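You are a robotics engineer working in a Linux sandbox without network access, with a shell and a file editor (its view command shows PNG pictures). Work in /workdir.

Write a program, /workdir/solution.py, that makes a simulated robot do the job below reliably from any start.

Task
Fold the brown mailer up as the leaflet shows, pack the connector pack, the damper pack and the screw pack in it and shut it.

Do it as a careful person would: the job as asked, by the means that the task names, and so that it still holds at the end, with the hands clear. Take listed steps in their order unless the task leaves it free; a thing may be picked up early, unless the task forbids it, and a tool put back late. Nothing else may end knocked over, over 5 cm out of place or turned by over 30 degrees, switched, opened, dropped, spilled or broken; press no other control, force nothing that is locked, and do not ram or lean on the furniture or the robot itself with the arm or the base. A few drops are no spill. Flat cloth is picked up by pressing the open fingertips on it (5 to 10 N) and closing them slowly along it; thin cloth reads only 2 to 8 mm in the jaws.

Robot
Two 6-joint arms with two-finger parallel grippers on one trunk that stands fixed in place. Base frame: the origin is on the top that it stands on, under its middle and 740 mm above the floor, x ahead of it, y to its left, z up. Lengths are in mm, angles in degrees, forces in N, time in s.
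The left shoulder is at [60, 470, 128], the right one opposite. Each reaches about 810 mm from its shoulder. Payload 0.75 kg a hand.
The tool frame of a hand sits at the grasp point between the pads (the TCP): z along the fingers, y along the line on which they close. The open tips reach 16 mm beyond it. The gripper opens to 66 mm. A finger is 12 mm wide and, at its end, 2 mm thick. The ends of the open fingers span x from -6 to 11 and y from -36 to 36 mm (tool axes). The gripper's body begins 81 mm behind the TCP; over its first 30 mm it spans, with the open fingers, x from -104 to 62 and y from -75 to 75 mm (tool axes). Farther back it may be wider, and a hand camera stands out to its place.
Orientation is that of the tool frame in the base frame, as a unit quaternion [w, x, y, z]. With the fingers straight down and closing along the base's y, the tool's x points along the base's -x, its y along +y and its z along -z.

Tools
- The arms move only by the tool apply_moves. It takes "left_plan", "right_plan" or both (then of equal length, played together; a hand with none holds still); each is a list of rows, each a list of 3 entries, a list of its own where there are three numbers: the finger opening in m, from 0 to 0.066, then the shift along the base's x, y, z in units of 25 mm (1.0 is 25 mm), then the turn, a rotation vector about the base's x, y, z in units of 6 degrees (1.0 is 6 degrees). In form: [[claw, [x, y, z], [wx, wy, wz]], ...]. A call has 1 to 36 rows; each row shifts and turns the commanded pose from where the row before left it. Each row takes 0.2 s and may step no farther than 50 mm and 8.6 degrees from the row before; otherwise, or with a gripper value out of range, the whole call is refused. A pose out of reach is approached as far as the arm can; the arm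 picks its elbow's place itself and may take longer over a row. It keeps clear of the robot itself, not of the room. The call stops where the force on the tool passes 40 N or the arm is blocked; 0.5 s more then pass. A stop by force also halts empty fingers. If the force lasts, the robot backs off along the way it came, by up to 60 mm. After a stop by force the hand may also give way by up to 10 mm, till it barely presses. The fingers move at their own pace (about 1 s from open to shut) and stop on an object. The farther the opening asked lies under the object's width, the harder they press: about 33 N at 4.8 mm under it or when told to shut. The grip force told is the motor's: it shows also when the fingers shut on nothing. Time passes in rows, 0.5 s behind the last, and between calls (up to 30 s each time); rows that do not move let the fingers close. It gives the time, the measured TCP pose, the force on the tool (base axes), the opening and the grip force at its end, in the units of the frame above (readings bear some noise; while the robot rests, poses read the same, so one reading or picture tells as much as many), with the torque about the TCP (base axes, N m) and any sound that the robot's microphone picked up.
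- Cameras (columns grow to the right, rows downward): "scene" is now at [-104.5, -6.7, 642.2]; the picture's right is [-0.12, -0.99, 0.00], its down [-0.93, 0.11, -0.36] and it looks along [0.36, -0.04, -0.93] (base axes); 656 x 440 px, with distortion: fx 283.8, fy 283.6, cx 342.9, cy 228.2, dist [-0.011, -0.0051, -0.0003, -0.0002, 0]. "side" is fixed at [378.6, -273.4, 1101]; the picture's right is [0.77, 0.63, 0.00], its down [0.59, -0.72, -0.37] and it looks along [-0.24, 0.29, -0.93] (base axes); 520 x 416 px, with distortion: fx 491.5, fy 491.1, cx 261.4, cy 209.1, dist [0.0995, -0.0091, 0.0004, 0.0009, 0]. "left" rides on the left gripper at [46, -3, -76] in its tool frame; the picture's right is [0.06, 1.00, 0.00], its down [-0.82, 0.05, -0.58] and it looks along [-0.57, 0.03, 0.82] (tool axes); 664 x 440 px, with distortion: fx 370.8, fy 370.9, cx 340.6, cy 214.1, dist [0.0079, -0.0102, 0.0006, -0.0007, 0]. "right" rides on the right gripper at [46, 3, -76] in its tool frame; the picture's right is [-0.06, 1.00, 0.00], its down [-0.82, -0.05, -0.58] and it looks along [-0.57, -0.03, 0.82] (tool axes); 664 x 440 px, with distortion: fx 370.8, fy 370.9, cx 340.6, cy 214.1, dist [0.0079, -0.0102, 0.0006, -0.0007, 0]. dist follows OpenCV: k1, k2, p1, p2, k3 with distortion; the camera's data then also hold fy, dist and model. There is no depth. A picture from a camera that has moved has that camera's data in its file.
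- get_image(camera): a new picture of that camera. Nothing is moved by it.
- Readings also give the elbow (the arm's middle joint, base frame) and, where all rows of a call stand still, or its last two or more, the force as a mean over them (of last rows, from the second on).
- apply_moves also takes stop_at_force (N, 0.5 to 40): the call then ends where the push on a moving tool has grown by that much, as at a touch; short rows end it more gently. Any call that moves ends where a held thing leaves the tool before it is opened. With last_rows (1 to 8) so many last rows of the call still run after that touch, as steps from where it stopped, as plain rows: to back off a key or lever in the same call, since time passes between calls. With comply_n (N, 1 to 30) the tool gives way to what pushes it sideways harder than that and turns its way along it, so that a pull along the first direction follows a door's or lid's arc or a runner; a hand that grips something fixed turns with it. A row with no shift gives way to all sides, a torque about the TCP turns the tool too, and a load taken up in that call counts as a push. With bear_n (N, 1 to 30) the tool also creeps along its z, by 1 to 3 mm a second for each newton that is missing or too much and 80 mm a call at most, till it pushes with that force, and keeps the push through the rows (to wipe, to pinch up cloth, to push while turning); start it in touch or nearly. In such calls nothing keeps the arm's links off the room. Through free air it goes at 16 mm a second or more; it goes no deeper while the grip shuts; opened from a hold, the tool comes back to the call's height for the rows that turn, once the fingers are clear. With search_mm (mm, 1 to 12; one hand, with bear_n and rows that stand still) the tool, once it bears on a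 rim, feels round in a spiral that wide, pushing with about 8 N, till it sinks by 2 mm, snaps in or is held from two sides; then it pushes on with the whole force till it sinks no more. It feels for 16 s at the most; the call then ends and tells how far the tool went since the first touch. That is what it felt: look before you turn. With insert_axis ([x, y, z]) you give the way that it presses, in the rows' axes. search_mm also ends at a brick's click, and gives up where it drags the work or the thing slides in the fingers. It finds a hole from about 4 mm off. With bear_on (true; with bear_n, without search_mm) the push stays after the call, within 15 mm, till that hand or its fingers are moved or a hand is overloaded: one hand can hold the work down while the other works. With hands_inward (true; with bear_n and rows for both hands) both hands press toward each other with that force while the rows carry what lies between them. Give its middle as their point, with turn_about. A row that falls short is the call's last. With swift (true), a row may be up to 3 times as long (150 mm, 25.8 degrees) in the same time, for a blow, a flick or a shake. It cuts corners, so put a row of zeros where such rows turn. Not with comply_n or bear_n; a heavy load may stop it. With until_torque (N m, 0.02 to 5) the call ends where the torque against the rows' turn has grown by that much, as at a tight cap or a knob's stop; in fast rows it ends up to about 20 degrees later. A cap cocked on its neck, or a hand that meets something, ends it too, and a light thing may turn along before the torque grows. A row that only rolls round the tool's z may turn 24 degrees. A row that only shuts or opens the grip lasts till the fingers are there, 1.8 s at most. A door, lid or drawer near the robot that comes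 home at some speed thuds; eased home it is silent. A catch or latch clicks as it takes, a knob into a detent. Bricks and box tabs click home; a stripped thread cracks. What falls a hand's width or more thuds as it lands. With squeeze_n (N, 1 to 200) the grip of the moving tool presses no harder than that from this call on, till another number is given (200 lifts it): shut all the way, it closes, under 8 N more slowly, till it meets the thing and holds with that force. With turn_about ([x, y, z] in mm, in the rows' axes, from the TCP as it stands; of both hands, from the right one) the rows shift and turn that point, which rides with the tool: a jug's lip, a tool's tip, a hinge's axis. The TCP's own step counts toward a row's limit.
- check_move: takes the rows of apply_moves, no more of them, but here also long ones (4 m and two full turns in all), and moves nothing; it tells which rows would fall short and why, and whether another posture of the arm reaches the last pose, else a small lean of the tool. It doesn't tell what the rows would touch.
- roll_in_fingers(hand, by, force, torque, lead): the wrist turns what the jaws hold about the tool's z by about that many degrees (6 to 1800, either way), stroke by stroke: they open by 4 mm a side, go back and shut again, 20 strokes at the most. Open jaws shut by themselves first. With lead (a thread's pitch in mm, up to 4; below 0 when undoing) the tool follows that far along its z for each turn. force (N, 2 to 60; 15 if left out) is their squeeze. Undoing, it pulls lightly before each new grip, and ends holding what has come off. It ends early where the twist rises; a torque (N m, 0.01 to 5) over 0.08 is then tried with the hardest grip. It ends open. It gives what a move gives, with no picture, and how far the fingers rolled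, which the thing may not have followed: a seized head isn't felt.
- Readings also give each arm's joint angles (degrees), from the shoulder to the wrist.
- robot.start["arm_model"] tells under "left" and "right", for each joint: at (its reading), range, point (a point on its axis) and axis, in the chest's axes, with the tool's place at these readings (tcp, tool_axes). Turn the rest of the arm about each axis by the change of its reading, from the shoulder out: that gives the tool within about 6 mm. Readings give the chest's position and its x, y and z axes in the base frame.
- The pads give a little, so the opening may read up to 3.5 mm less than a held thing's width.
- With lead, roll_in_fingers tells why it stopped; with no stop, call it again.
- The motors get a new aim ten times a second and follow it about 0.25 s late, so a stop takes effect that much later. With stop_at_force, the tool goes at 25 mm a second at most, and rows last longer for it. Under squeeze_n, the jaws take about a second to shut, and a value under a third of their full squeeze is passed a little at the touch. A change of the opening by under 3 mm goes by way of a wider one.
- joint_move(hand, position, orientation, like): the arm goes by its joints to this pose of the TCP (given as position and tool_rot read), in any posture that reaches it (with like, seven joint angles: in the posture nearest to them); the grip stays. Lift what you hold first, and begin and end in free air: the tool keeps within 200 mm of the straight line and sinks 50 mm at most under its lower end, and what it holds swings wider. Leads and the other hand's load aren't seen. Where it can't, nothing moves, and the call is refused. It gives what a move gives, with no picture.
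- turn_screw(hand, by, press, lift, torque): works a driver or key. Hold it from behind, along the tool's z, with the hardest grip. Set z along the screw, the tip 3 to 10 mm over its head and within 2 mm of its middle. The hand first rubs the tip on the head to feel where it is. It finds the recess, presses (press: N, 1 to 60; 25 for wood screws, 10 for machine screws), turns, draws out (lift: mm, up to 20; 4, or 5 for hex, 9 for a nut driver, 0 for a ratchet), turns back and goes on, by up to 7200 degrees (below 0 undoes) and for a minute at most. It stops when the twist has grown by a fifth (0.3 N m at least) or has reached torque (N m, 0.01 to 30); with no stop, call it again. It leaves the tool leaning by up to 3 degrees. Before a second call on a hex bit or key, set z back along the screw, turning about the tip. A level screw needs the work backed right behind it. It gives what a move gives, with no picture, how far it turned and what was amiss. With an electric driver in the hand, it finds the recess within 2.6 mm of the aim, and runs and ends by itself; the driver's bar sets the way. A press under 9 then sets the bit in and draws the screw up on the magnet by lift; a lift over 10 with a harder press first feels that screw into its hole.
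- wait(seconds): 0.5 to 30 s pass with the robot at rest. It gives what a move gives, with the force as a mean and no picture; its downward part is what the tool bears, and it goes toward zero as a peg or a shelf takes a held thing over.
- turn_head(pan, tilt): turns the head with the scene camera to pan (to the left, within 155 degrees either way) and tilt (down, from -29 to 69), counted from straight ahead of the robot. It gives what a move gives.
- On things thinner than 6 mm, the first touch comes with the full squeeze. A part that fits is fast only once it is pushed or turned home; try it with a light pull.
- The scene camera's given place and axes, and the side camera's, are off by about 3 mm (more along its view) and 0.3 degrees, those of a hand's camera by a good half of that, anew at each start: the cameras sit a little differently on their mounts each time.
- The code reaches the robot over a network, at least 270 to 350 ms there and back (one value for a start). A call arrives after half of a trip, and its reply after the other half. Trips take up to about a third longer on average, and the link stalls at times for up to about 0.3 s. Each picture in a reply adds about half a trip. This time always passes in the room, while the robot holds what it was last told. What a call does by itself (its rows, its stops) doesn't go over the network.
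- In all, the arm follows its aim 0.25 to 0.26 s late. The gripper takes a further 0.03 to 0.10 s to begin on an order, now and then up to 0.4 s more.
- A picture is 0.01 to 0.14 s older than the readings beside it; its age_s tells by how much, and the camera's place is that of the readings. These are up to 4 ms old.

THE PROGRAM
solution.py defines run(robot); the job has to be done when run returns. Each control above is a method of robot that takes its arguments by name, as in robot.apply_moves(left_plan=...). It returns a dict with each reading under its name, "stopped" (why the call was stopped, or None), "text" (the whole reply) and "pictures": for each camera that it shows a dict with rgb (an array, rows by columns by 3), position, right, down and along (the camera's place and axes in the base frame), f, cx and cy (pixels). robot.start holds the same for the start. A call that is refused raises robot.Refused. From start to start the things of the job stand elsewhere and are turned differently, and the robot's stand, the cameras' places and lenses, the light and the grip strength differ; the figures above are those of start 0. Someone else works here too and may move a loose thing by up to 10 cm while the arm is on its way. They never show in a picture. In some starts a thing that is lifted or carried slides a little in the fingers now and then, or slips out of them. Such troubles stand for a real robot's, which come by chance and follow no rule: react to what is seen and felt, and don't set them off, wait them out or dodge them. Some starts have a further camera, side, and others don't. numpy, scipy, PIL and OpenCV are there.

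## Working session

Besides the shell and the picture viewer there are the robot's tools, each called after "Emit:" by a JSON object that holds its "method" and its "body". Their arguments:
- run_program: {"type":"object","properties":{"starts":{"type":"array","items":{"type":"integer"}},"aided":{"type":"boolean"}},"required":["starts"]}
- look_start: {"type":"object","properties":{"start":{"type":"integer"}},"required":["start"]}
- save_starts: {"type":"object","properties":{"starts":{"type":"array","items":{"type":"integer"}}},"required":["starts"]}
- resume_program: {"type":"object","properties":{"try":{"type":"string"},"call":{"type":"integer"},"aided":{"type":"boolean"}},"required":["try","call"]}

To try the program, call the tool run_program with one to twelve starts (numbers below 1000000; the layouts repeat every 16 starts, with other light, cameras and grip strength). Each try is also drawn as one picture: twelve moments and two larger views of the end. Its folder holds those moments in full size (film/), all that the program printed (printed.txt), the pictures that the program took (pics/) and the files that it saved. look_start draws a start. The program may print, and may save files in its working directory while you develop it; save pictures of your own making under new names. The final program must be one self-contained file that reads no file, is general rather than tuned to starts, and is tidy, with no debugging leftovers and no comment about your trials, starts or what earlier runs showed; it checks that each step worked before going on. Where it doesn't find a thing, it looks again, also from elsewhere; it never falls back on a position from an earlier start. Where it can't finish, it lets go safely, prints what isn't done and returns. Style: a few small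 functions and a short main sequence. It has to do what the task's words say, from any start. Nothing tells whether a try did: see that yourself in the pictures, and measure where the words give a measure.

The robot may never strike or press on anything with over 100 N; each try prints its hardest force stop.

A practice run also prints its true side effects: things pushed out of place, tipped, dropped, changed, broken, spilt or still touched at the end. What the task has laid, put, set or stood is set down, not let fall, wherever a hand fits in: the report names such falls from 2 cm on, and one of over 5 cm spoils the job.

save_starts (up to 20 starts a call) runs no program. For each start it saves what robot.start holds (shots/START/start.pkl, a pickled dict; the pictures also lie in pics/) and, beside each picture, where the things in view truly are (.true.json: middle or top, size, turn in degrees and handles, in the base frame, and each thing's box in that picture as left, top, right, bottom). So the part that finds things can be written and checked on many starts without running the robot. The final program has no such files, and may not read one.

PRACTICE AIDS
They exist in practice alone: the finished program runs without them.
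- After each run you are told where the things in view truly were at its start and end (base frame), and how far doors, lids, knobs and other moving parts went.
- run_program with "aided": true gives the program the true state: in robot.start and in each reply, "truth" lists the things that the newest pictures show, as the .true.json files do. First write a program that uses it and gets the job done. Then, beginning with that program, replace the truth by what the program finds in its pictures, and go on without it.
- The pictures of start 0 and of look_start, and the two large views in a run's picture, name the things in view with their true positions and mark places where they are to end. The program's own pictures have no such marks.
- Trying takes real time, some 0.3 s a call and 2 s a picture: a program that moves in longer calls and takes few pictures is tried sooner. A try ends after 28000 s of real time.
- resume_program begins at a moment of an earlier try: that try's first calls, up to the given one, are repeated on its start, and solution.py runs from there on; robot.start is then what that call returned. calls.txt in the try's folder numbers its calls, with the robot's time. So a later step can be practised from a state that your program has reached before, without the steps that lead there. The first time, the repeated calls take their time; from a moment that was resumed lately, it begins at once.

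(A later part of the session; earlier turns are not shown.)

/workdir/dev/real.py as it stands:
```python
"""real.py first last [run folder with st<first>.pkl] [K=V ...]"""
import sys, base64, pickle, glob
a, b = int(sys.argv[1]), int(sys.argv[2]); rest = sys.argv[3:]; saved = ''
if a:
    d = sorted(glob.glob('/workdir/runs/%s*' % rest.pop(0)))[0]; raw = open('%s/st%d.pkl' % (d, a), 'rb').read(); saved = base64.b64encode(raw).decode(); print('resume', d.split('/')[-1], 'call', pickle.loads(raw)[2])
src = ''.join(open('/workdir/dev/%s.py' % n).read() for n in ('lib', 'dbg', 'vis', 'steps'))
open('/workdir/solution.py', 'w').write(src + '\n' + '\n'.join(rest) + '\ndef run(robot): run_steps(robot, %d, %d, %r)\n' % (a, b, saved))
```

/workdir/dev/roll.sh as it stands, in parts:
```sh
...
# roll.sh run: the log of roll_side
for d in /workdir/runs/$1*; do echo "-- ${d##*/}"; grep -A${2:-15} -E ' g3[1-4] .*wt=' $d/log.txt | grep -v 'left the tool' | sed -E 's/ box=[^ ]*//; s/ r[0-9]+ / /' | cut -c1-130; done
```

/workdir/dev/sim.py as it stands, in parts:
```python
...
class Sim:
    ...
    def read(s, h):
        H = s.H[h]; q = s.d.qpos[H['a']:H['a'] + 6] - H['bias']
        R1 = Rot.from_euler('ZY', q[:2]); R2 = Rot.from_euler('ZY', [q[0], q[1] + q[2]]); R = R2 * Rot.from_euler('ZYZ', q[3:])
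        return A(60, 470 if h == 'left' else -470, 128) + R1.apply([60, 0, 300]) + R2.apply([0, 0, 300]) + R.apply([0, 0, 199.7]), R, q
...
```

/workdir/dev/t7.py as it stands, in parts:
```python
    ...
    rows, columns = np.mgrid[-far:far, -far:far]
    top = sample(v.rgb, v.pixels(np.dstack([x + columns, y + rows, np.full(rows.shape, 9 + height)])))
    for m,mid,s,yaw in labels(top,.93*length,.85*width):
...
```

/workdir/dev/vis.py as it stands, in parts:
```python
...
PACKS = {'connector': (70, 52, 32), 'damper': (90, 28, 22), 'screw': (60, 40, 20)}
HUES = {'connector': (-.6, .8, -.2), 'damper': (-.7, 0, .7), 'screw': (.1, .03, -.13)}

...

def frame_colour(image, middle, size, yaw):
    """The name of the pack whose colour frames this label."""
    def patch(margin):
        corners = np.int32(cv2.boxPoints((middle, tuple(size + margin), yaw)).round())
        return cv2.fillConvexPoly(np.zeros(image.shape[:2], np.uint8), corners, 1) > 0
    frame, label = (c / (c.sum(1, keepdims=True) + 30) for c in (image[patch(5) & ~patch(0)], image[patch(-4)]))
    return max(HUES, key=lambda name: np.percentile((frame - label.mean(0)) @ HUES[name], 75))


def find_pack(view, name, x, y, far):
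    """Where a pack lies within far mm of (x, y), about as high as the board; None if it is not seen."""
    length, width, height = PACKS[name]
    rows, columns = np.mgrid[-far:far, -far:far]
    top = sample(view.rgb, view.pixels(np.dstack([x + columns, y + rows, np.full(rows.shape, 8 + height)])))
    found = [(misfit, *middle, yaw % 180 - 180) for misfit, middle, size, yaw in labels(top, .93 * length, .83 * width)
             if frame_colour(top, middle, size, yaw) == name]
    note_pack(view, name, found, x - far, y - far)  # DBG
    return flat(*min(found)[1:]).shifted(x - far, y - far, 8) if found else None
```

```bash
cd /workdir/dev && python - <<'E'
s=open('vis.py').read()
s=s.replace("HUES = {'connector': (-.6, .8, -.2), 'damper': (-.7, 0, .7), 'screw': (.1, .03, -.13)}","HUES = {'connector': (-.6, .8, -.2), 'damper': (-.7, 0, .7), 'screw': (.4, .4, -.8)}")
a=s.index("def frame_colour"); b=s.index("def find_pack")
s=s[:a]+'''def framed(image, hue, middle, size, yaw):
    """Whether that hue shows around this label."""
    def patch(margin):
        corners = np.int32(cv2.boxPoints((middle, tuple(size + margin), yaw)).round())
        return cv2.fillConvexPoly(np.zeros(image.shape[:2], np.uint8), corners, 1) > 0
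    frame, label = (c / (c.sum(1, keepdims=True) + 30) for c in (image[patch(5) & ~patch(-1)], image[patch(-4)]))
    return np.percentile((frame - np.median(label, 0)) @ hue, 92) > .025


'''+s[b:]
s=s.replace("if frame_colour(top, middle, size, yaw) == name]","if framed(top, HUES[name], middle, size, yaw)]").replace(".83 * width",".85 * width").replace("8 + height","9 + height").replace("y - far, 8)","y - far, 9)")
open('vis.py','w').write(s)
E
python t4.py; python real.py 0 9 "SNAP=None"
```

```text
(0, 3, 12, 220) 5.2s
   scene n24 miss 0 fit 2.6/4.8 yaw 1.2 floorwrong 24 dist 8
   high  n24 miss 0 fit 4.6/7.8 yaw 2.0 floorwrong 24 dist 11
   low   n24 miss 0 fit 7.3/13.6 yaw 5.1 floorwrong 24 dist 10
   box   n18 miss 0 fit 5.1/8.0 yaw 1.4 floorwrong 18 dist 10
```

Emit:
{"method": "run_program", "body": {"starts": [16,17,18,22,26,27,28,31], "aided": true}}

```text
start 16: the program ran to its end; ended at 420 s after 235 calls; force stops 0; side effects: none; picture: runs/048_start16/film.png
truly, at the start (base frame, mm): brown mailer middle [172.0, -87.0, 2.0], turned 66.0 degrees; connector pack middle [106.0, 291.0, 28.0], turned 103.0 degrees; brown mailer inside top [169.0, -85.0, 3.0], turned 66.0 degrees; damper pack middle [183.0, 309.0, 23.0], turned 108.0 degrees; screw pack middle [30.0, 272.0, 22.0], turned 98.0 degrees; brown mailer right front ear middle [303.0, -13.0, 2.0], turned to -0.0 degrees (shut 90.0, open 0.0); brown mailer right outer wall middle [226.0, 32.0, 2.0], turned to -0.0 degrees (shut 90.0, open 0.0); brown mailer right wall top middle [240.0, 64.0, 2.0], turned to 0.0 degrees (shut 90.0, open 0.0); brown mailer right inner wall middle [254.0, 95.0, 2.0], turned to 0.0 degrees (shut 90.0, open 0.0); brown mailer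 front wall middle [255.0, -124.0, 2.0], turned to 0.0 degrees (shut 90.0, open 0.0); brown mailer right back ear middle [141.0, 60.0, 2.0], turned to 0.0 degrees (shut 90.0, open 0.0); brown mailer back wall middle [90.0, -49.0, 2.0], turned to -0.0 degrees (shut 90.0, open 0.0); brown mailer right lid wing middle [53.0, 88.0, 2.0], turned to 0.0 degrees (shut 90.0, open 0.0); brown mailer left front ear middle [204.0, -234.0, 2.0], turned to -0.0 degrees (shut 90.0, open 0.0); brown mailer left outer wall middle [119.0, -205.0, 2.0], turned to -0.0 degrees (shut 90.0, open 0.0); parts board middle [104.0, 290.0, 6.0], turned 104.0 degrees
truly, at the end (base frame, mm): brown mailer middle [82.0, -76.0, 2.0], turned 50.0 degrees; connector pack middle [106.0, 291.0, 28.0], turned 103.0 degrees; brown mailer inside top [79.0, -73.0, 3.0], turned 50.0 degrees; damper pack middle [183.0, 309.0, 23.0], turned 108.0 degrees; screw pack middle [30.0, 272.0, 22.0], turned 98.0 degrees; parts board middle [104.0, 290.0, 6.0], turned 104.0 degrees; brown mailer front wall middle [128.0, -114.0, 33.0], turned to 87.6 degrees (shut 90.0, open 0.0); brown mailer right lid wing middle [98.0, 54.0, 121.0], turned to -0.4 degrees (shut 90.0, open 0.0); brown mailer left front ear middle [51.0, -208.0, 32.0], turned to -0.5 degrees (shut 90.0, open 0.0); brown mailer right front ear middle [169.0, -24.0, 33.0], turned to 89.5 degrees (shut 90.0, open 0.0); brown mailer right wall top middle [142.0, -2.0, 64.0], turned to 92.2 degrees (shut 90.0, open 0.0); brown mailer right inner wall middle [140.0, -5.0, 33.0], turned to 87.1 degrees (shut 90.0, open 0.0); brown mailer right outer wall middle [145.0, 0.0, 33.0], turned to 89.6 degrees (shut 90.0, open 0.0); brown mailer right back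 ear middle [118.0, 18.0, 31.0], turned to 89.5 degrees (shut 90.0, open 0.0); brown mailer lid middle [28.0, -31.0, 121.0], turned to -13.4 degrees (shut 90.0, open 0.0); brown mailer left outer wall middle [-1.0, -176.0, 2.0], turned to 0.8 degrees (shut 90.0, open 0.0)
truly, parts that move: brown mailer right front ear turns from 90 (shut) to 0 (open) degrees: -0 at the start, -0.6 to 165.1 on the way, 89.5 at the end; brown mailer right outer wall turns from 90 (shut) to 0 (open) degrees: -0 at the start, -0.5 to 90.4 on the way, 89.6 at the end; brown mailer right wall top turns from 90 (shut) to 0 (open) degrees: 0 at the start, 0 to 98.2 on the way, 92.2 at the end; brown mailer right inner wall turns from 90 (shut) to 0 (open) degrees: 0 at the start, 0 to 110 on the way, 87.1 at the end; brown mailer front wall turns from 90 (shut) to 0 (open) degrees: 0 at the start, 0 to 99.4 on the way, 87.6 at the end; brown mailer right back ear turns from 90 (shut) to 0 (open) degrees: 0 at the start, -3.7 to 130 on the way, 89.5 at the end; brown mailer back wall turns from 90 (shut) to 0 (open) degrees: -0 at the start, -0.2 to 136.5 on the way, 91.1 at the end; brown mailer right lid wing turns from 90 (shut) to 0 (open) degrees: 0 at the start, -0.4 to 0.3 on the way, -0.4 at the end
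fold_side: the hand found nothing to press on
fold_side: the hand found nothing to press on
fold_side: the tabs did not click home

start 17: the program ran to its end; ended at 531 s after 299 calls; force stops 0; side effects: none; picture: runs/048_start17/film.png
truly, at the start (base frame, mm): brown mailer middle [180.0, -43.0, 2.0], turned 66.0 degrees; connector pack middle [141.0, 334.0, 28.0], turned 86.0 degrees; brown mailer inside top [177.0, -41.0, 3.0], turned 66.0 degrees; damper pack middle [220.0, 330.0, 23.0], turned 91.0 degrees; screw pack middle [62.0, 338.0, 22.0], turned 81.0 degrees; parts board middle [138.0, 334.0, 6.0], turned 87.0 degrees; brown mailer right inner wall middle [262.0, 139.0, 2.0], turned to 0.0 degrees (shut 90.0, open 0.0); brown mailer left front ear middle [212.0, -190.0, 2.0], turned to -0.0 degrees (shut 90.0, open 0.0); brown mailer right wall top middle [248.0, 107.0, 2.0], turned to 0.0 degrees (shut 90.0, open 0.0)
truly, at the end (base frame, mm): brown mailer middle [216.0, -16.0, 2.0], turned 125.0 degrees; connector pack middle [239.0, -59.0, 19.0], turned -144.0 degrees; brown mailer inside top [213.0, -18.0, 3.0], turned 125.0 degrees; damper pack middle [207.0, -14.0, 14.0], turned -145.0 degrees; screw pack middle [62.0, 338.0, 22.0], turned 81.0 degrees; brown mailer left lid wing middle [218.0, -150.0, 121.0], turned to 0.7 degrees (shut 90.0, open 0.0); brown mailer left wall top middle [271.0, -94.0, 64.0], turned to 92.1 degrees (shut 90.0, open 0.0); brown mailer left back ear middle [244.0, -113.0, 32.0], turned to 89.5 degrees (shut 90.0, open 0.0); brown mailer left outer wall middle [273.0, -97.0, 33.0], turned to 89.5 degrees (shut 90.0, open 0.0); brown mailer left inner wall middle [269.0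, -91.0, 33.0], turned to 87.3 degrees (shut 90.0, open 0.0); brown mailer left front ear middle [299.0, -74.0, 33.0], turned to 89.5 degrees (shut 90.0, open 0.0); parts board middle [138.0, 334.0, 6.0], turned 87.0 degrees; brown mailer tuck flap middle [136.0, -72.0, 202.0], turned to 0.2 degrees (shut 90.0, open 0.0); brown mailer lid middle [154.0, -59.0, 120.0], turned to -13.9 degrees (shut 90.0, open 0.0); brown mailer right front ear middle [190.0, 82.0, 33.0], turned to 89.5 degrees (shut 90.0, open 0.0); brown mailer right wall top middle [162.0, 62.0, 64.0], turned to 91.5 degrees (shut 90.0, open 0.0)
truly, parts that move: brown mailer right inner wall turns from 90 (shut) to 0 (open) degrees: 0 at the start, 0 to 109.9 on the way, 87.9 at the end; brown mailer left front ear turns from 90 (shut) to 0 (open) degrees: -0 at the start, -1.4 to 163.1 on the way, 89.5 at the end; brown mailer right wall top turns from 90 (shut) to 0 (open) degrees: 0 at the start, 0 to 98.5 on the way, 91.5 at the end; brown mailer front wall turns from 90 (shut) to 0 (open) degrees: 0 at the start, 0 to 96.6 on the way, 86.9 at the end; brown mailer right outer wall turns from 90 (shut) to 0 (open) degrees: -0 at the start, -0.7 to 90.4 on the way, 89.5 at the end; brown mailer left wall top turns from 90 (shut) to 0 (open) degrees: 0 at the start, 0 to 98.9 on the way, 92.1 at the end; brown mailer left outer wall turns from 90 (shut) to 0 (open) degrees: -0 at the start, -0 to 90.4 on the way, 89.5 at the end; brown mailer left inner wall turns from 90 (shut) to 0 (open) degrees: 0 at the start, 0 to 110.3 on the way, 87.3 at the end
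pack: a pose is out of reach
pack: a pose is out of reach
pack: a pose is out of reach

start 18: the program ran to its end; ended at 587 s after 318 calls; force stops 0; side effects: none; picture: runs/048_start18/film.png
truly, at the start (base frame, mm): brown mailer middle [168.0, -78.0, 2.0], turned 118.0 degrees; connector pack middle [116.0, 256.0, 28.0], turned 106.0 degrees; brown mailer inside top [164.0, -80.0, 3.0], turned 118.0 degrees; damper pack middle [191.0, 279.0, 23.0], turned 111.0 degrees; screw pack middle [40.0, 232.0, 22.0], turned 101.0 degrees; brown mailer left inner wall middle [262.0, -254.0, 2.0], turned to 0.0 degrees (shut 90.0, open 0.0); brown mailer left wall top middle [245.0, -224.0, 2.0], turned to 0.0 degrees (shut 90.0, open 0.0); brown mailer left outer wall middle [229.0, -193.0, 2.0], turned to -0.0 degrees (shut 90.0, open 0.0); brown mailer left front ear middle [304.0, -143.0, 2.0], turned to -0.0 degrees (shut 90.0, open 0.0); brown mailer left back ear middle [146.0, -227.0, 2.0], turned to 0.0 degrees (shut 90.0, open 0.0); parts board middle [113.0, 255.0, 6.0], turned 107.0 degrees; brown mailer left lid wing middle [61.0, -260.0, 2.0], turned to 0.0 degrees (shut 90.0, open 0.0)
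truly, at the end (base frame, mm): brown mailer middle [116.0, -15.0, 2.0], turned 91.0 degrees; connector pack middle [114.0, -63.0, 19.0], turned -178.0 degrees; brown mailer inside top [112.0, -15.0, 3.0], turned 91.0 degrees; damper pack middle [111.0, -19.0, 14.0], turned 177.0 degrees; screw pack middle [109.0, 35.0, 13.0], turned 179.0 degrees; parts board middle [113.0, 255.0, 6.0], turned 107.0 degrees; brown mailer left front ear middle [152.0, -110.0, 33.0], turned to 89.5 degrees (shut 90.0, open 0.0); brown mailer left wall top middle [118.0, -110.0, 64.0], turned to 91.8 degrees (shut 90.0, open 0.0); brown mailer right front ear middle [148.0, 81.0, 33.0], turned to 89.5 degrees (shut 90.0, open 0.0); brown mailer left outer wall middle [118.0, -114.0, 33.0], turned to 89.5 degrees (shut 90.0, open 0.0); brown mailer left inner wall middle [118.0, -107.0, 33.0], turned to 87.5 degrees (shut 90.0, open 0.0); brown mailer right wall top middle [114.0, 80.0, 64.0], turned to 92.3 degrees (shut 90.0, open 0.0); brown mailer left lid wing middle [114.0, -103.0, 39.0], turned to 89.0 degrees (shut 90.0, open 0.0); brown mailer right outer wall middle [114.0, 83.0, 33.0], turned to 89.5 degrees (shut 90.0, open 0.0); brown mailer right inner wall middle [114.0, 76.0, 33.0], turned to 87.1 degrees (shut 90.0, open 0.0); brown mailer right lid wing middle [110.0, 72.0, 39.0], turned to 89.0 degrees (shut 90.0, open 0.0)
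truly, parts that move: brown mailer left inner wall turns from 90 (shut) to 0 (open) degrees: 0 at the start, 0 to 110.9 on the way, 87.5 at the end; brown mailer left wall top turns from 90 (shut) to 0 (open) degrees: 0 at the start, 0 to 98.9 on the way, 91.8 at the end; brown mailer left outer wall turns from 90 (shut) to 0 (open) degrees: -0 at the start, -0 to 90.4 on the way, 89.5 at the end; brown mailer left front ear turns from 90 (shut) to 0 (open) degrees: -0 at the start, -1.1 to 162 on the way, 89.5 at the end; brown mailer left back ear turns from 90 (shut) to 0 (open) degrees: 0 at the start, -0.9 to 159.7 on the way, 89.5 at the end; brown mailer left lid wing turns from 90 (shut) to 0 (open) degrees: 0 at the start, 0 to 89.8 on the way, 89 at the end; brown mailer right front ear turns from 90 (shut) to 0 (open) degrees: -0 at the start, -0.9 to 162.3 on the way, 89.5 at the end; brown mailer front wall turns from 90 (shut) to 0 (open) degrees: 0 at the start, 0 to 97.9 on the way, 87.4 at the end

start 22: the program ran to its end; ended at 433 s after 245 calls; force stops 0; side effects: none; picture: runs/048_start22/film.png
truly, at the start (base frame, mm): brown mailer middle [165.0, -93.0, 2.0], turned 75.0 degrees; connector pack middle [130.0, 284.0, 28.0], turned 84.0 degrees; brown mailer inside top [161.0, -92.0, 3.0], turned 75.0 degrees; damper pack middle [209.0, 277.0, 23.0], turned 89.0 degrees; screw pack middle [52.0, 291.0, 22.0], turned 79.0 degrees; brown mailer left front ear middle [219.0, -234.0, 2.0], turned to -0.0 degrees (shut 90.0, open 0.0); parts board middle [127.0, 284.0, 6.0], turned 85.0 degrees; brown mailer left inner wall middle [112.0, -285.0, 2.0], turned to 0.0 degrees (shut 90.0, open 0.0); brown mailer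 left wall top middle [121.0, -252.0, 2.0], turned to 0.0 degrees (shut 90.0, open 0.0); brown mailer left outer wall middle [130.0, -219.0, 2.0], turned to -0.0 degrees (shut 90.0, open 0.0); brown mailer front wall middle [252.0, -117.0, 2.0], turned to 0.0 degrees (shut 90.0, open 0.0); brown mailer right inner wall middle [218.0, 99.0, 2.0], turned to 0.0 degrees (shut 90.0, open 0.0)
truly, at the end (base frame, mm): brown mailer middle [81.0, -78.0, 2.0], turned 50.0 degrees; connector pack middle [130.0, 284.0, 28.0], turned 84.0 degrees; brown mailer inside top [78.0, -75.0, 3.0], turned 50.0 degrees; damper pack middle [209.0, 277.0, 23.0], turned 89.0 degrees; screw pack middle [52.0, 291.0, 22.0], turned 79.0 degrees; parts board middle [127.0, 284.0, 6.0], turned 85.0 degrees; brown mailer front wall middle [127.0, -117.0, 33.0], turned to 87.6 degrees (shut 90.0, open 0.0); brown mailer right lid wing middle [99.0, 51.0, 121.0], turned to -0.2 degrees (shut 90.0, open 0.0); brown mailer left front ear middle [49.0, -209.0, 32.0], turned to -0.5 degrees (shut 90.0, open 0.0); brown mailer right front ear middle [168.0, -27.0, 33.0], turned to 89.5 degrees (shut 90.0, open 0.0); brown mailer right wall top middle [143.0, -5.0, 64.0], turned to 92.2 degrees (shut 90.0, open 0.0); brown mailer right inner wall middle [140.0, -8.0, 33.0], turned to 87.2 degrees (shut 90.0, open 0.0); brown mailer right outer wall middle [145.0, -3.0, 33.0], turned to 89.6 degrees (shut 90.0, open 0.0); brown mailer right back ear middle [118.0, 15.0, 31.0], turned to 89.5 degrees (shut 90.0, open 0.0); brown mailer lid middle [28.0, -33.0, 121.0], turned to -12.7 degrees (shut 90.0, open 0.0); brown mailer left outer wall middle [-3.0, -177.0, 2.0], turned to 0.6 degrees (shut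 90.0, open 0.0)
truly, parts that move: brown mailer left front ear turns from 90 (shut) to 0 (open) degrees: -0 at the start, -0.6 to 0.5 on the way, -0.5 at the end; brown mailer left inner wall turns from 90 (shut) to 0 (open) degrees: 0 at the start, 0 to 0 on the way, -0 at the end; brown mailer left wall top turns from 90 (shut) to 0 (open) degrees: 0 at the start, 0 to 0.1 on the way, 0.1 at the end; brown mailer left outer wall turns from 90 (shut) to 0 (open) degrees: -0 at the start, -0 to 1.4 on the way, 0.6 at the end; brown mailer front wall turns from 90 (shut) to 0 (open) degrees: 0 at the start, 0 to 98.1 on the way, 87.6 at the end; brown mailer right inner wall turns from 90 (shut) to 0 (open) degrees: 0 at the start, 0 to 111 on the way, 87.2 at the end; brown mailer right wall top turns from 90 (shut) to 0 (open) degrees: 0 at the start, 0 to 99 on the way, 92.2 at the end; brown mailer right outer wall turns from 90 (shut) to 0 (open) degrees: -0 at the start, -0.4 to 90.5 on the way, 89.6 at the end
fold_side: the hand found nothing to press on
fold_side: the tabs did not click home
fold_side: the tabs did not click home

start 26: the program ran to its end; ended at 605 s after 321 calls; force stops 0; side effects: none; picture: runs/048_start26/film.png
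truly, at the start (base frame, mm): brown mailer middle [165.0, -93.0, 2.0], turned 55.0 degrees; connector pack middle [158.0, 262.0, 28.0], turned 86.0 degrees; brown mailer inside top [162.0, -91.0, 3.0], turned 55.0 degrees; damper pack middle [236.0, 257.0, 23.0], turned 91.0 degrees; screw pack middle [79.0, 267.0, 22.0], turned 81.0 degrees; brown mailer right wall top middle [260.0, 42.0, 2.0], turned to 0.0 degrees (shut 90.0, open 0.0); brown mailer right outer wall middle [240.0, 13.0, 2.0], turned to -0.0 degrees (shut 90.0, open 0.0); brown mailer right front ear middle [308.0, -45.0, 2.0], turned to -0.0 degrees (shut 90.0, open 0.0); brown mailer right inner wall middle [279.0, 70.0, 2.0], turned to 0.0 degrees (shut 90.0, open 0.0); brown mailer right back ear middle [162.0, 57.0, 2.0], turned to 0.0 degrees (shut 90.0, open 0.0); brown mailer front wall middle [239.0, -145.0, 2.0], turned to 0.0 degrees (shut 90.0, open 0.0); brown mailer back wall middle [91.0, -41.0, 2.0], turned to -0.0 degrees (shut 90.0, open 0.0); brown mailer right lid wing middle [81.0, 100.0, 2.0], turned to 0.0 degrees (shut 90.0, open 0.0); brown mailer lid middle [18.0, 9.0, 2.0], turned to -0.0 degrees (shut 90.0, open 0.0); brown mailer left front ear middle [169.0, -244.0, 2.0], turned to -0.0 degrees (shut 90.0, open 0.0); brown mailer left outer wall middle [91.0, -200.0, 2.0], turned to -0.0 degrees (shut 90.0, open 0.0)
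truly, at the end (base frame, mm): brown mailer middle [114.0, -13.0, 2.0], turned 89.0 degrees; connector pack middle [108.0, -63.0, 19.0], turned 178.0 degrees; brown mailer inside top [110.0, -13.0, 3.0], turned 89.0 degrees; damper pack middle [110.0, -17.0, 14.0], turned 180.0 degrees; screw pack middle [112.0, 38.0, 13.0], turned 177.0 degrees; parts board middle [155.0, 262.0, 6.0], turned 87.0 degrees; brown mailer left front ear middle [146.0, -109.0, 33.0], turned to 89.5 degrees (shut 90.0, open 0.0); brown mailer left wall top middle [112.0, -108.0, 64.0], turned to 92.7 degrees (shut 90.0, open 0.0); brown mailer right front ear middle [151.0, 81.0, 33.0], turned to 89.5 degrees (shut 90.0, open 0.0); brown mailer right wall top middle [117.0, 82.0, 64.0], turned to 92.7 degrees (shut 90.0, open 0.0); brown mailer left outer wall middle [112.0, -111.0, 33.0], turned to 89.5 degrees (shut 90.0, open 0.0); brown mailer left inner wall middle [112.0, -104.0, 33.0], turned to 86.7 degrees (shut 90.0, open 0.0); brown mailer left lid wing middle [107.0, -100.0, 39.0], turned to 89.0 degrees (shut 90.0, open 0.0); brown mailer right outer wall middle [117.0, 86.0, 33.0], turned to 89.5 degrees (shut 90.0, open 0.0); brown mailer right inner wall middle [117.0, 79.0, 33.0], turned to 86.7 degrees (shut 90.0, open 0.0); brown mailer right lid wing middle [111.0, 75.0, 39.0], turned to 89.0 degrees (shut 90.0, open 0.0)
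truly, parts that move: brown mailer right wall top turns from 90 (shut) to 0 (open) degrees: 0 at the start, 0 to 96.1 on the way, 92.7 at the end; brown mailer right outer wall turns from 90 (shut) to 0 (open) degrees: -0 at the start, -0.6 to 90.5 on the way, 89.5 at the end; brown mailer right front ear turns from 90 (shut) to 0 (open) degrees: -0 at the start, -0.6 to 169.1 on the way, 89.5 at the end; brown mailer right inner wall turns from 90 (shut) to 0 (open) degrees: 0 at the start, 0 to 110.6 on the way, 86.7 at the end; brown mailer right back ear turns from 90 (shut) to 0 (open) degrees: 0 at the start, -2.2 to 141.9 on the way, 89.5 at the end; brown mailer front wall turns from 90 (shut) to 0 (open) degrees: 0 at the start, 0 to 98.6 on the way, 87.3 at the end; brown mailer back wall turns from 90 (shut) to 0 (open) degrees: -0 at the start, -0.1 to 135.6 on the way, 86.4 at the end; brown mailer right lid wing turns from 90 (shut) to 0 (open) degrees: 0 at the start, 0 to 95.1 on the way, 89 at the end

start 27: the program ran to its end; ended at 414 s after 237 calls; force stops 0; side effects: none; picture: runs/048_start27/film.png
truly, at the start (base frame, mm): brown mailer middle [179.0, -80.0, 2.0], turned 110.0 degrees; connector pack middle [100.0, 315.0, 28.0], turned 89.0 degrees; brown mailer inside top [175.0, -81.0, 3.0], turned 110.0 degrees; damper pack middle [179.0, 315.0, 23.0], turned 94.0 degrees; screw pack middle [21.0, 314.0, 22.0], turned 84.0 degrees; brown mailer left inner wall middle [248.0, -267.0, 2.0], turned to 0.0 degrees (shut 90.0, open 0.0); brown mailer left wall top middle [236.0, -234.0, 2.0], turned to 0.0 degrees (shut 90.0, open 0.0); brown mailer left outer wall middle [224.0, -202.0, 2.0], turned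 to -0.0 degrees (shut 90.0, open 0.0); brown mailer left front ear middle [304.0, -163.0, 2.0], turned to -0.0 degrees (shut 90.0, open 0.0); brown mailer left back ear middle [137.0, -224.0, 2.0], turned to 0.0 degrees (shut 90.0, open 0.0); parts board middle [97.0, 315.0, 6.0], turned 90.0 degrees
truly, at the end (base frame, mm): brown mailer middle [81.0, -77.0, 2.0], turned 50.0 degrees; connector pack middle [100.0, 315.0, 28.0], turned 89.0 degrees; brown mailer inside top [78.0, -75.0, 3.0], turned 50.0 degrees; damper pack middle [179.0, 315.0, 23.0], turned 94.0 degrees; screw pack middle [21.0, 314.0, 22.0], turned 84.0 degrees; parts board middle [97.0, 315.0, 6.0], turned 90.0 degrees; brown mailer front wall middle [127.0, -116.0, 33.0], turned to 87.7 degrees (shut 90.0, open 0.0); brown mailer right lid wing middle [99.0, 52.0, 121.0], turned to -0.2 degrees (shut 90.0, open 0.0); brown mailer left front ear middle [49.0, -209.0, 32.0], turned to -0.8 degrees (shut 90.0, open 0.0); brown mailer right front ear middle [168.0, -27.0, 33.0], turned to 89.5 degrees (shut 90.0, open 0.0); brown mailer right wall top middle [143.0, -5.0, 64.0], turned to 93.3 degrees (shut 90.0, open 0.0); brown mailer right inner wall middle [140.0, -8.0, 33.0], turned to 86.0 degrees (shut 90.0, open 0.0); brown mailer right outer wall middle [145.0, -2.0, 33.0], turned to 89.6 degrees (shut 90.0, open 0.0); brown mailer right back ear middle [118.0, 16.0, 31.0], turned to 89.5 degrees (shut 90.0, open 0.0); brown mailer lid middle [28.0, -32.0, 121.0], turned to -13.1 degrees (shut 90.0, open 0.0); brown mailer left outer wall middle [-3.0, -177.0, 2.0], turned to 0.8 degrees (shut 90.0, open 0.0)
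truly, parts that move: brown mailer left inner wall turns from 90 (shut) to 0 (open) degrees: 0 at the start, 0 to 0 on the way, -0 at the end; brown mailer left wall top turns from 90 (shut) to 0 (open) degrees: 0 at the start, 0 to 0 on the way, -0 at the end; brown mailer left outer wall turns from 90 (shut) to 0 (open) degrees: -0 at the start, -0 to 1 on the way, 0.8 at the end; brown mailer left front ear turns from 90 (shut) to 0 (open) degrees: -0 at the start, -1.1 to -0 on the way, -0.8 at the end; brown mailer left back ear turns from 90 (shut) to 0 (open) degrees: 0 at the start, -1.7 to 1.3 on the way, -1.1 at the end; brown mailer right front ear turns from 90 (shut) to 0 (open) degrees: -0 at the start, -0.9 to 162.2 on the way, 89.5 at the end; brown mailer front wall turns from 90 (shut) to 0 (open) degrees: 0 at the start, 0 to 98.5 on the way, 87.7 at the end; brown mailer right inner wall turns from 90 (shut) to 0 (open) degrees: 0 at the start, 0 to 111 on the way, 86 at the end
fold_side: the hand found nothing to press on
fold_side: the tabs did not click home
fold_side: the tabs did not click home

start 28: the program ran to its end; ended at 435 s after 236 calls; force stops 0; side effects: none; picture: runs/048_start28/film.png
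truly, at the start (base frame, mm): brown mailer middle [174.0, -61.0, 2.0], turned 67.0 degrees; connector pack middle [119.0, 284.0, 28.0], turned 121.0 degrees; brown mailer inside top [170.0, -60.0, 3.0], turned 67.0 degrees; damper pack middle [186.0, 326.0, 23.0], turned 126.0 degrees; screw pack middle [53.0, 242.0, 22.0], turned 116.0 degrees; parts board middle [117.0, 282.0, 6.0], turned 122.0 degrees; brown mailer left front ear middle [207.0, -208.0, 2.0], turned to -0.0 degrees (shut 90.0, open 0.0); brown mailer left inner wall middle [94.0, -244.0, 2.0], turned to 0.0 degrees (shut 90.0, open 0.0); brown mailer left wall top middle [108.0, -213.0, 2.0], turned to 0.0 degrees (shut 90.0, open 0.0); brown mailer front wall middle [256.0, -97.0, 2.0], turned to 0.0 degrees (shut 90.0, open 0.0); brown mailer right inner wall middle [253.0, 122.0, 2.0], turned to 0.0 degrees (shut 90.0, open 0.0); brown mailer left outer wall middle [122.0, -181.0, 2.0], turned to -0.0 degrees (shut 90.0, open 0.0)
truly, at the end (base frame, mm): brown mailer middle [81.0, -78.0, 2.0], turned 50.0 degrees; connector pack middle [119.0, 284.0, 28.0], turned 121.0 degrees; brown mailer inside top [78.0, -75.0, 3.0], turned 50.0 degrees; damper pack middle [186.0, 326.0, 23.0], turned 126.0 degrees; screw pack middle [53.0, 242.0, 22.0], turned 116.0 degrees; parts board middle [117.0, 282.0, 6.0], turned 122.0 degrees; brown mailer front wall middle [127.0, -116.0, 33.0], turned to 87.8 degrees (shut 90.0, open 0.0); brown mailer left front ear middle [50.0, -210.0, 32.0], turned to -0.9 degrees (shut 90.0, open 0.0); brown mailer right lid wing middle [98.0, 52.0, 121.0], turned to -0.1 degrees (shut 90.0, open 0.0); brown mailer right front ear middle [168.0, -26.0, 33.0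], turned to 89.5 degrees (shut 90.0, open 0.0); brown mailer right wall top middle [142.0, -4.0, 65.0], turned to 89.1 degrees (shut 90.0, open 0.0); brown mailer right inner wall middle [140.0, -7.0, 34.0], turned to 90.3 degrees (shut 90.0, open 0.0); brown mailer right outer wall middle [144.0, -2.0, 33.0], turned to 89.6 degrees (shut 90.0, open 0.0); brown mailer right back ear middle [117.0, 16.0, 31.0], turned to 89.5 degrees (shut 90.0, open 0.0); brown mailer left outer wall middle [-2.0, -178.0, 2.0], turned to 0.8 degrees (shut 90.0, open 0.0); brown mailer lid middle [27.0, -33.0, 121.0], turned to -13.5 degrees (shut 90.0, open 0.0)
truly, parts that move: brown mailer left front ear turns from 90 (shut) to 0 (open) degrees: -0 at the start, -1.1 to -0 on the way, -0.9 at the end; brown mailer left inner wall turns from 90 (shut) to 0 (open) degrees: 0 at the start, 0 to 0.2 on the way, 0.1 at the end; brown mailer left wall top turns from 90 (shut) to 0 (open) degrees: 0 at the start, 0 to 0.1 on the way, 0.1 at the end; brown mailer front wall turns from 90 (shut) to 0 (open) degrees: 0 at the start, 0 to 97.5 on the way, 87.8 at the end; brown mailer right inner wall turns from 90 (shut) to 0 (open) degrees: 0 at the start, 0 to 110 on the way, 90.3 at the end; brown mailer left outer wall turns from 90 (shut) to 0 (open) degrees: -0 at the start, -0 to 1.4 on the way, 0.8 at the end; brown mailer right wall top turns from 90 (shut) to 0 (open) degrees: 0 at the start, 0 to 99.1 on the way, 89.1 at the end; brown mailer right outer wall turns from 90 (shut) to 0 (open) degrees: -0 at the start, -0.6 to 90.4 on the way, 89.6 at the end
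fold_side: the hand found nothing to press on
fold_side: the tabs did not click home
fold_side: the hand found nothing to press on

start 31: the program ran to its end; ended at 443 s after 237 calls; force stops 0; side effects: none; picture: runs/048_start31/film.png
truly, at the start (base frame, mm): brown mailer middle [198.0, -43.0, 2.0], turned 118.0 degrees; connector pack middle [207.0, 286.0, 28.0], turned 98.0 degrees; brown mailer inside top [195.0, -45.0, 3.0], turned 118.0 degrees; damper pack middle [285.0, 298.0, 23.0], turned 103.0 degrees; screw pack middle [129.0, 273.0, 22.0], turned 93.0 degrees; brown mailer front wall middle [278.0, -1.0, 2.0], turned to 0.0 degrees (shut 90.0, open 0.0); brown mailer right front ear middle [221.0, 105.0, 2.0], turned to -0.0 degrees (shut 90.0, open 0.0); brown mailer left front ear middle [334.0, -109.0, 2.0], turned to -0.0 degrees (shut 90.0, open 0.0); brown mailer right outer wall middle [138.0, 72.0, 2.0], turned to -0.0 degrees (shut 90.0, open 0.0); brown mailer left outer wall middle [259.0, -158.0, 2.0], turned to -0.0 degrees (shut 90.0, open 0.0); brown mailer right wall top middle [122.0, 103.0, 2.0], turned to 0.0 degrees (shut 90.0, open 0.0); brown mailer back wall middle [118.0, -86.0, 2.0], turned to -0.0 degrees (shut 90.0, open 0.0); brown mailer left wall top middle [275.0, -189.0, 2.0], turned to 0.0 degrees (shut 90.0, open 0.0); brown mailer right inner wall middle [106.0, 133.0, 2.0], turned to 0.0 degrees (shut 90.0, open 0.0); brown mailer right back ear middle [63.0, 22.0, 2.0], turned to 0.0 degrees (shut 90.0, open 0.0); brown mailer left inner wall middle [291.0, -220.0, 2.0], turned to 0.0 degrees (shut 90.0, open 0.0)
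truly, at the end (base frame, mm): brown mailer middle [83.0, -82.0, 2.0], turned 51.0 degrees; connector pack middle [207.0, 286.0, 28.0], turned 98.0 degrees; brown mailer inside top [80.0, -79.0, 3.0], turned 51.0 degrees; damper pack middle [285.0, 298.0, 23.0], turned 103.0 degrees; screw pack middle [129.0, 273.0, 22.0], turned 93.0 degrees; parts board middle [204.0, 285.0, 6.0], turned 99.0 degrees; brown mailer front wall middle [129.0, -120.0, 33.0], turned to 88.1 degrees (shut 90.0, open 0.0); brown mailer left front ear middle [53.0, -214.0, 32.0], turned to -0.9 degrees (shut 90.0, open 0.0); brown mailer right lid wing middle [94.0, 51.0, 121.0], turned to 0.3 degrees (shut 90.0, open 0.0); brown mailer right front ear middle [169.0, -29.0, 33.0], turned to 89.5 degrees (shut 90.0, open 0.0); brown mailer right wall top middle [143.0, -8.0, 65.0], turned to 87.1 degrees (shut 90.0, open 0.0); brown mailer right inner wall middle [140.0, -11.0, 34.0], turned to 92.2 degrees (shut 90.0, open 0.0); brown mailer right outer wall middle [145.0, -5.0, 33.0], turned to 89.5 degrees (shut 90.0, open 0.0); brown mailer right back ear middle [116.0, 14.0, 33.0], turned to 89.5 degrees (shut 90.0, open 0.0); brown mailer left outer wall middle [0.0, -182.0, 2.0], turned to 0.6 degrees (shut 90.0, open 0.0); brown mailer lid middle [24.0, -34.0, 121.0], turned to -8.5 degrees (shut 90.0, open 0.0)
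truly, parts that move: brown mailer front wall turns from 90 (shut) to 0 (open) degrees: 0 at the start, 0 to 98.9 on the way, 88.1 at the end; brown mailer right front ear turns from 90 (shut) to 0 (open) degrees: -0 at the start, -1 to 168.5 on the way, 89.5 at the end; brown mailer left front ear turns from 90 (shut) to 0 (open) degrees: -0 at the start, -1.1 to -0 on the way, -0.9 at the end; brown mailer right outer wall turns from 90 (shut) to 0 (open) degrees: -0 at the start, -0.8 to 90.4 on the way, 89.5 at the end; brown mailer left outer wall turns from 90 (shut) to 0 (open) degrees: -0 at the start, -0.1 to 1.1 on the way, 0.6 at the end; brown mailer right wall top turns from 90 (shut) to 0 (open) degrees: 0 at the start, 0 to 96.1 on the way, 87.1 at the end; brown mailer back wall turns from 90 (shut) to 0 (open) degrees: -0 at the start, -0 to 128.6 on the way, 86.3 at the end; brown mailer left wall top turns from 90 (shut) to 0 (open) degrees: 0 at the start, 0 to 0 on the way, -0 at the end
fold_side: the hand found nothing to press on
fold_side: the tabs did not click home
fold_side: the hand found nothing to press on
```

```bash
cd /workdir/runs && for s in 16 22 31; do echo "-- $s"; grep -m1 -B24 RETRY 048_start$s/log.txt | grep -v 'left the tool' | sed -E 's/ box=[^ ]*//; s/ r[0-9]+ / /' | cut -c1-130; done; echo; grep -m1 -B12 RETRY 048_start17/log.txt | cut -c1-330
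```

```text
-- 16
215 r(57 -59 28) e(9 2 -1) F(11 -7 9) g2 |
216 r(58 -60 29) e(1 1 0) F(-2 2 1) g2 l(7 92 106) e(-1 1 1) r0 F(-3 1 1) g0 | Liw=4 bw=84
217 r(58 -60 29) e(2 1 -1) F(-2 2 1) g2 | 
218 r(57 -60 29) e(2 1 -1) F(1 1 -1) g2 |
220 r(58 -59 28) e(1 1 3) F(5 -6 17) g2 | Lwt=4 bw=86
  box [ 79.7 -80.7 -40.5]
224 l(10 82 16) e(1 0 4) F(1 -2 2) g32 | Liw=57 Lwt=98 tabL(65.3 6.8)
226 l(10 87 18) e(-3 -5 3) F(1 -1 2) g20 | Liw=88 Lwt=80 bw=89 fw=87 tabL(78.8 4.5)
228 l(11 90 17) e(-2 -2 2) F(-4 0 0) g22 | Liw=92 Lwt=78 tabL(80.3 4.4)
229 l(12 91 18) e(-1 -1 -2) F(2 -1 0) g17 | Liw=106 Lwt=70 tabL(87.7 4.3)
230 l(11 91 18) e(-1 -1 -2) F(0 -1 -1) g14 | 
232 l(11 93 19) e(-2 1 -7) F(0 0 -6) g9 | Liw=110 tabL(91.9 4.0)
233 l(11 92 18) e(-1 1 5) F(-3 2 14) g9 | tabL(91.9 3.9)
234 l(11 92 18) e(-1 1 8) F(-6 4 16) g9 | Liw=108 Lwt=72 tabL(91.9 3.8)
235 l(11 92 18) e(-1 0 10) F(-6 5 17) g9 | Liw=106 Lwt=74 tabL(91.9 3.6)
   !! heard: click, click
236 l(11 92 16) e(0 0 11) F(-5 6 18) g9 | Liw=101 Lwt=80 tabL(91.8 2.9)
237 l(12 93 15) e(0 0 12) F(-5 6 18) g9 | 
238 l(12 93 14) e(1 0 12) F(-6 5 18) g9 | 
239 l(13 92 12) e(1 0 13) F(-6 5 18) g9 | 
240 l(13 92 10) e(2 0 13) F(-4 5 18) g9 | 
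241 l(14 92 9) e(3 0 13) F(-5 4 18) g9 | 
RETRY the hand found nothing to press on
-- 22
222 r(59 -59 30) e(9 2 -1) F(10 -5 7) g2 | 
223 r(61 -59 30) e(2 -1 -1) F(-2 2 -3) g2 l(5 96 107) e(0 1 2) r0 F(-3 1 0) g0 |
224 r(60 -60 31) e(4 -2 -1) F(3 -3 -2) g2 | Lwt=4
225 r(60 -59 30) e(3 -2 -2) F(3 -3 -1) g2 |
226 r(59 -59 30) e(1 0 2) F(5 -8 17) g2 |
  box [ 78.5 -78.1 -40.3]
232 l(10 84 16) e(1 -1 4) F(1 -2 2) g32 | Liw=58 Lwt=99 bw=89 tabL(66.5 5.9)
233 l(11 92 19) e(0 -4 4) F(2 -1 0) g22 | Liw=99 Lwt=73 bw=91 tabL(83.4 4.4)
234 l(11 94 18) e(-1 -2 3) F(0 -2 2) g22 | 
236 l(9 92 18) e(-3 -3 -2) F(2 -2 -1) g17 | Liw=106 Lwt=70 tabL(87.2 4.3)
237 l(9 93 20) e(-2 -2 0) F(-2 1 -1) g14 |  tabL(87.1 4.3)
238 l(8 94 23) e(-2 0 -3) F(-2 1 -4) g9 | Liw=111 tabL(91.9 4.1)
240 l(9 94 20) e(1 -1 7) F(-3 4 14) g9 | tabL(91.8 4.1)
241 l(9 94 18) e(1 -1 8) F(-6 4 13) g9 | 
242 l(11 94 16) e(2 -1 10) F(-4 3 15) g9 | 
243 l(11 94 13) e(3 -1 10) F(-3 2 14) g9 | Liw=104 Lwt=76 tabL(91.9 3.3)
244 l(12 94 11) e(3 -1 11) F(-2 2 14) g9 | Liw=101 Lwt=79 tabL(91.8 2.9)
   !! heard: click, click
245 l(12 94 9) e(4 -1 11) F(0 1 16) g9 |  tabL(91.9 2.9)
246 l(12 94 6) e(4 -1 11) F(-1 2 15) g9 | 
247 l(12 94 4) e(4 -1 12) F(-1 2 14) g9 |  tabL(91.8 2.9)
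248 l(12 94 4) e(4 -1 15) F(-4 3 22) g9 | 
RETRY the hand found nothing to press on
-- 31
223 l(18 96 102) e(2 4 -4) F(0 1 0) g0 | Lbe=88 Lfe=89 Liw=7 Low=88 Lwt=8
224 r(62 -59 27) e(1 1 -1) F(0 0 -1) g2 |
230 l(6 93 104) e(5 3 -2) F(4 0 0) g0 r(60 -57 28) e(7 5 0) r1 F(6 1 5) g2 | Lbe=90 Low=90 fw=89
231 r(59 -57 28) e(8 6 -1) F(9 -1 12) g2 | 
232 r(59 -58 28) e(9 6 -1) F(11 -7 13) g2 | fw=91
233 r(61 -58 28) e(-3 -1 -1) F(-2 1 2) g2 l(11 97 106) e(1 0 1) r0 F(-3 1 1) g0 | Liw=4 Lwt=5 fw=88
234 r(61 -57 28) e(-4 -1 -2) F(-2 0 4) g2 |
235 r(61 -58 28) e(-2 -1 -3) F(-2 1 0) g2 |
236 r(60 -57 27) e(-3 0 2) F(5 -8 19) g2 |
  box [ 83.3 -80.  -39.9]
242 l(14 86 18) e(3 -2 6) F(1 -1 3) g32 | Liw=58 Lwt=96 bw=85 tabL(64.4 7.2)
244 l(15 90 20) e(0 -8 5) F(-1 -3 -2) g23 | Liw=74 Lwt=90 tabL(74.0 4.5)
245 l(14 94 22) e(1 -3 2) F(-1 1 -3) g15 | Liw=100 Lwt=73 tabL(83.8 4.4)
247 l(15 97 23) e(1 0 -3) F(-1 1 -6) g9 | Liw=111 Lwt=69 tabL(91.8 4.1)
248 l(14 96 21) e(3 0 8) F(-5 4 13) g9 | Liw=109 Lwt=72 tabL(91.8 3.8)
249 l(14 96 20) e(4 0 10) F(-6 5 15) g9 | Liw=103 Lwt=78 tabL(91.8 3.1)
   !! heard: click, click
250 l(15 96 17) e(5 0 11) F(-4 3 15) g9 | Liw=101 Lwt=80 tabL(91.8 2.9)
252 l(16 96 15) e(5 0 12) F(-1 3 14) g9 | 
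253 l(16 96 13) e(6 0 13) F(-3 3 14) g9 | 
254 l(17 96 11) e(6 0 13) F(-1 4 15) g9 | 
255 l(17 96 8) e(6 0 13) F(1 2 15) g9 | 
256 l(17 96 6) e(7 0 14) F(0 2 14) g9 | 
257 l(18 96 4) e(7 0 15) F(-2 3 19) g9 | 
RETRY the hand found nothing to press on

  pack 8 damper left true 207,-14,14/-145/0 fit 5.2 err -0 -3 -0
455 l(228 178 170) e(0 0 0) r0 F(1 -2 1) g66 | 
== 7 put the screw pack in call 248 Lbe=90 Lfe=90 Liw=88 Low=90 Lwt=92 Rbe=90 Rfe=90 Riw=87 Row=90 Rwt=92 bw=89 fw=87 lid=-14 box=216,-16,2/35/0
456 l(228 178 170) e(1 0 0) r0 F(0 -2 1) g66 | 
  pack 9 screw scene true 62,338,22/81/0 fit 3.1 err 2 -4 -0
   !! joints {1: array([-80.8, -28.2, 135.7,   5. ,  92.1,  14.9])}
459 l(93 392 122) e(0 1 0) r0 F(0 -1 1) g66 | 
  pack 10 screw left true 62,338,22/81/0 fit 3.9 err -1 -6 1
461 l(89 395 101) e(-1 2 -1) r0 F(0 -1 2) g66 | 
  pack 11 screw left true 62,338,22/81/0 fit 2.7 err -1 -5 0
   !! left hand out of reach, approached as far as the arm can: row 2 (row 2: the arm would meet the robot's body; short by 6.0 mm and 0.0 degrees)
464 l(85 391 90) e(12 16 71) r1 F(0 -1 0) g62 | 
RETRY a pose is out of reach
```

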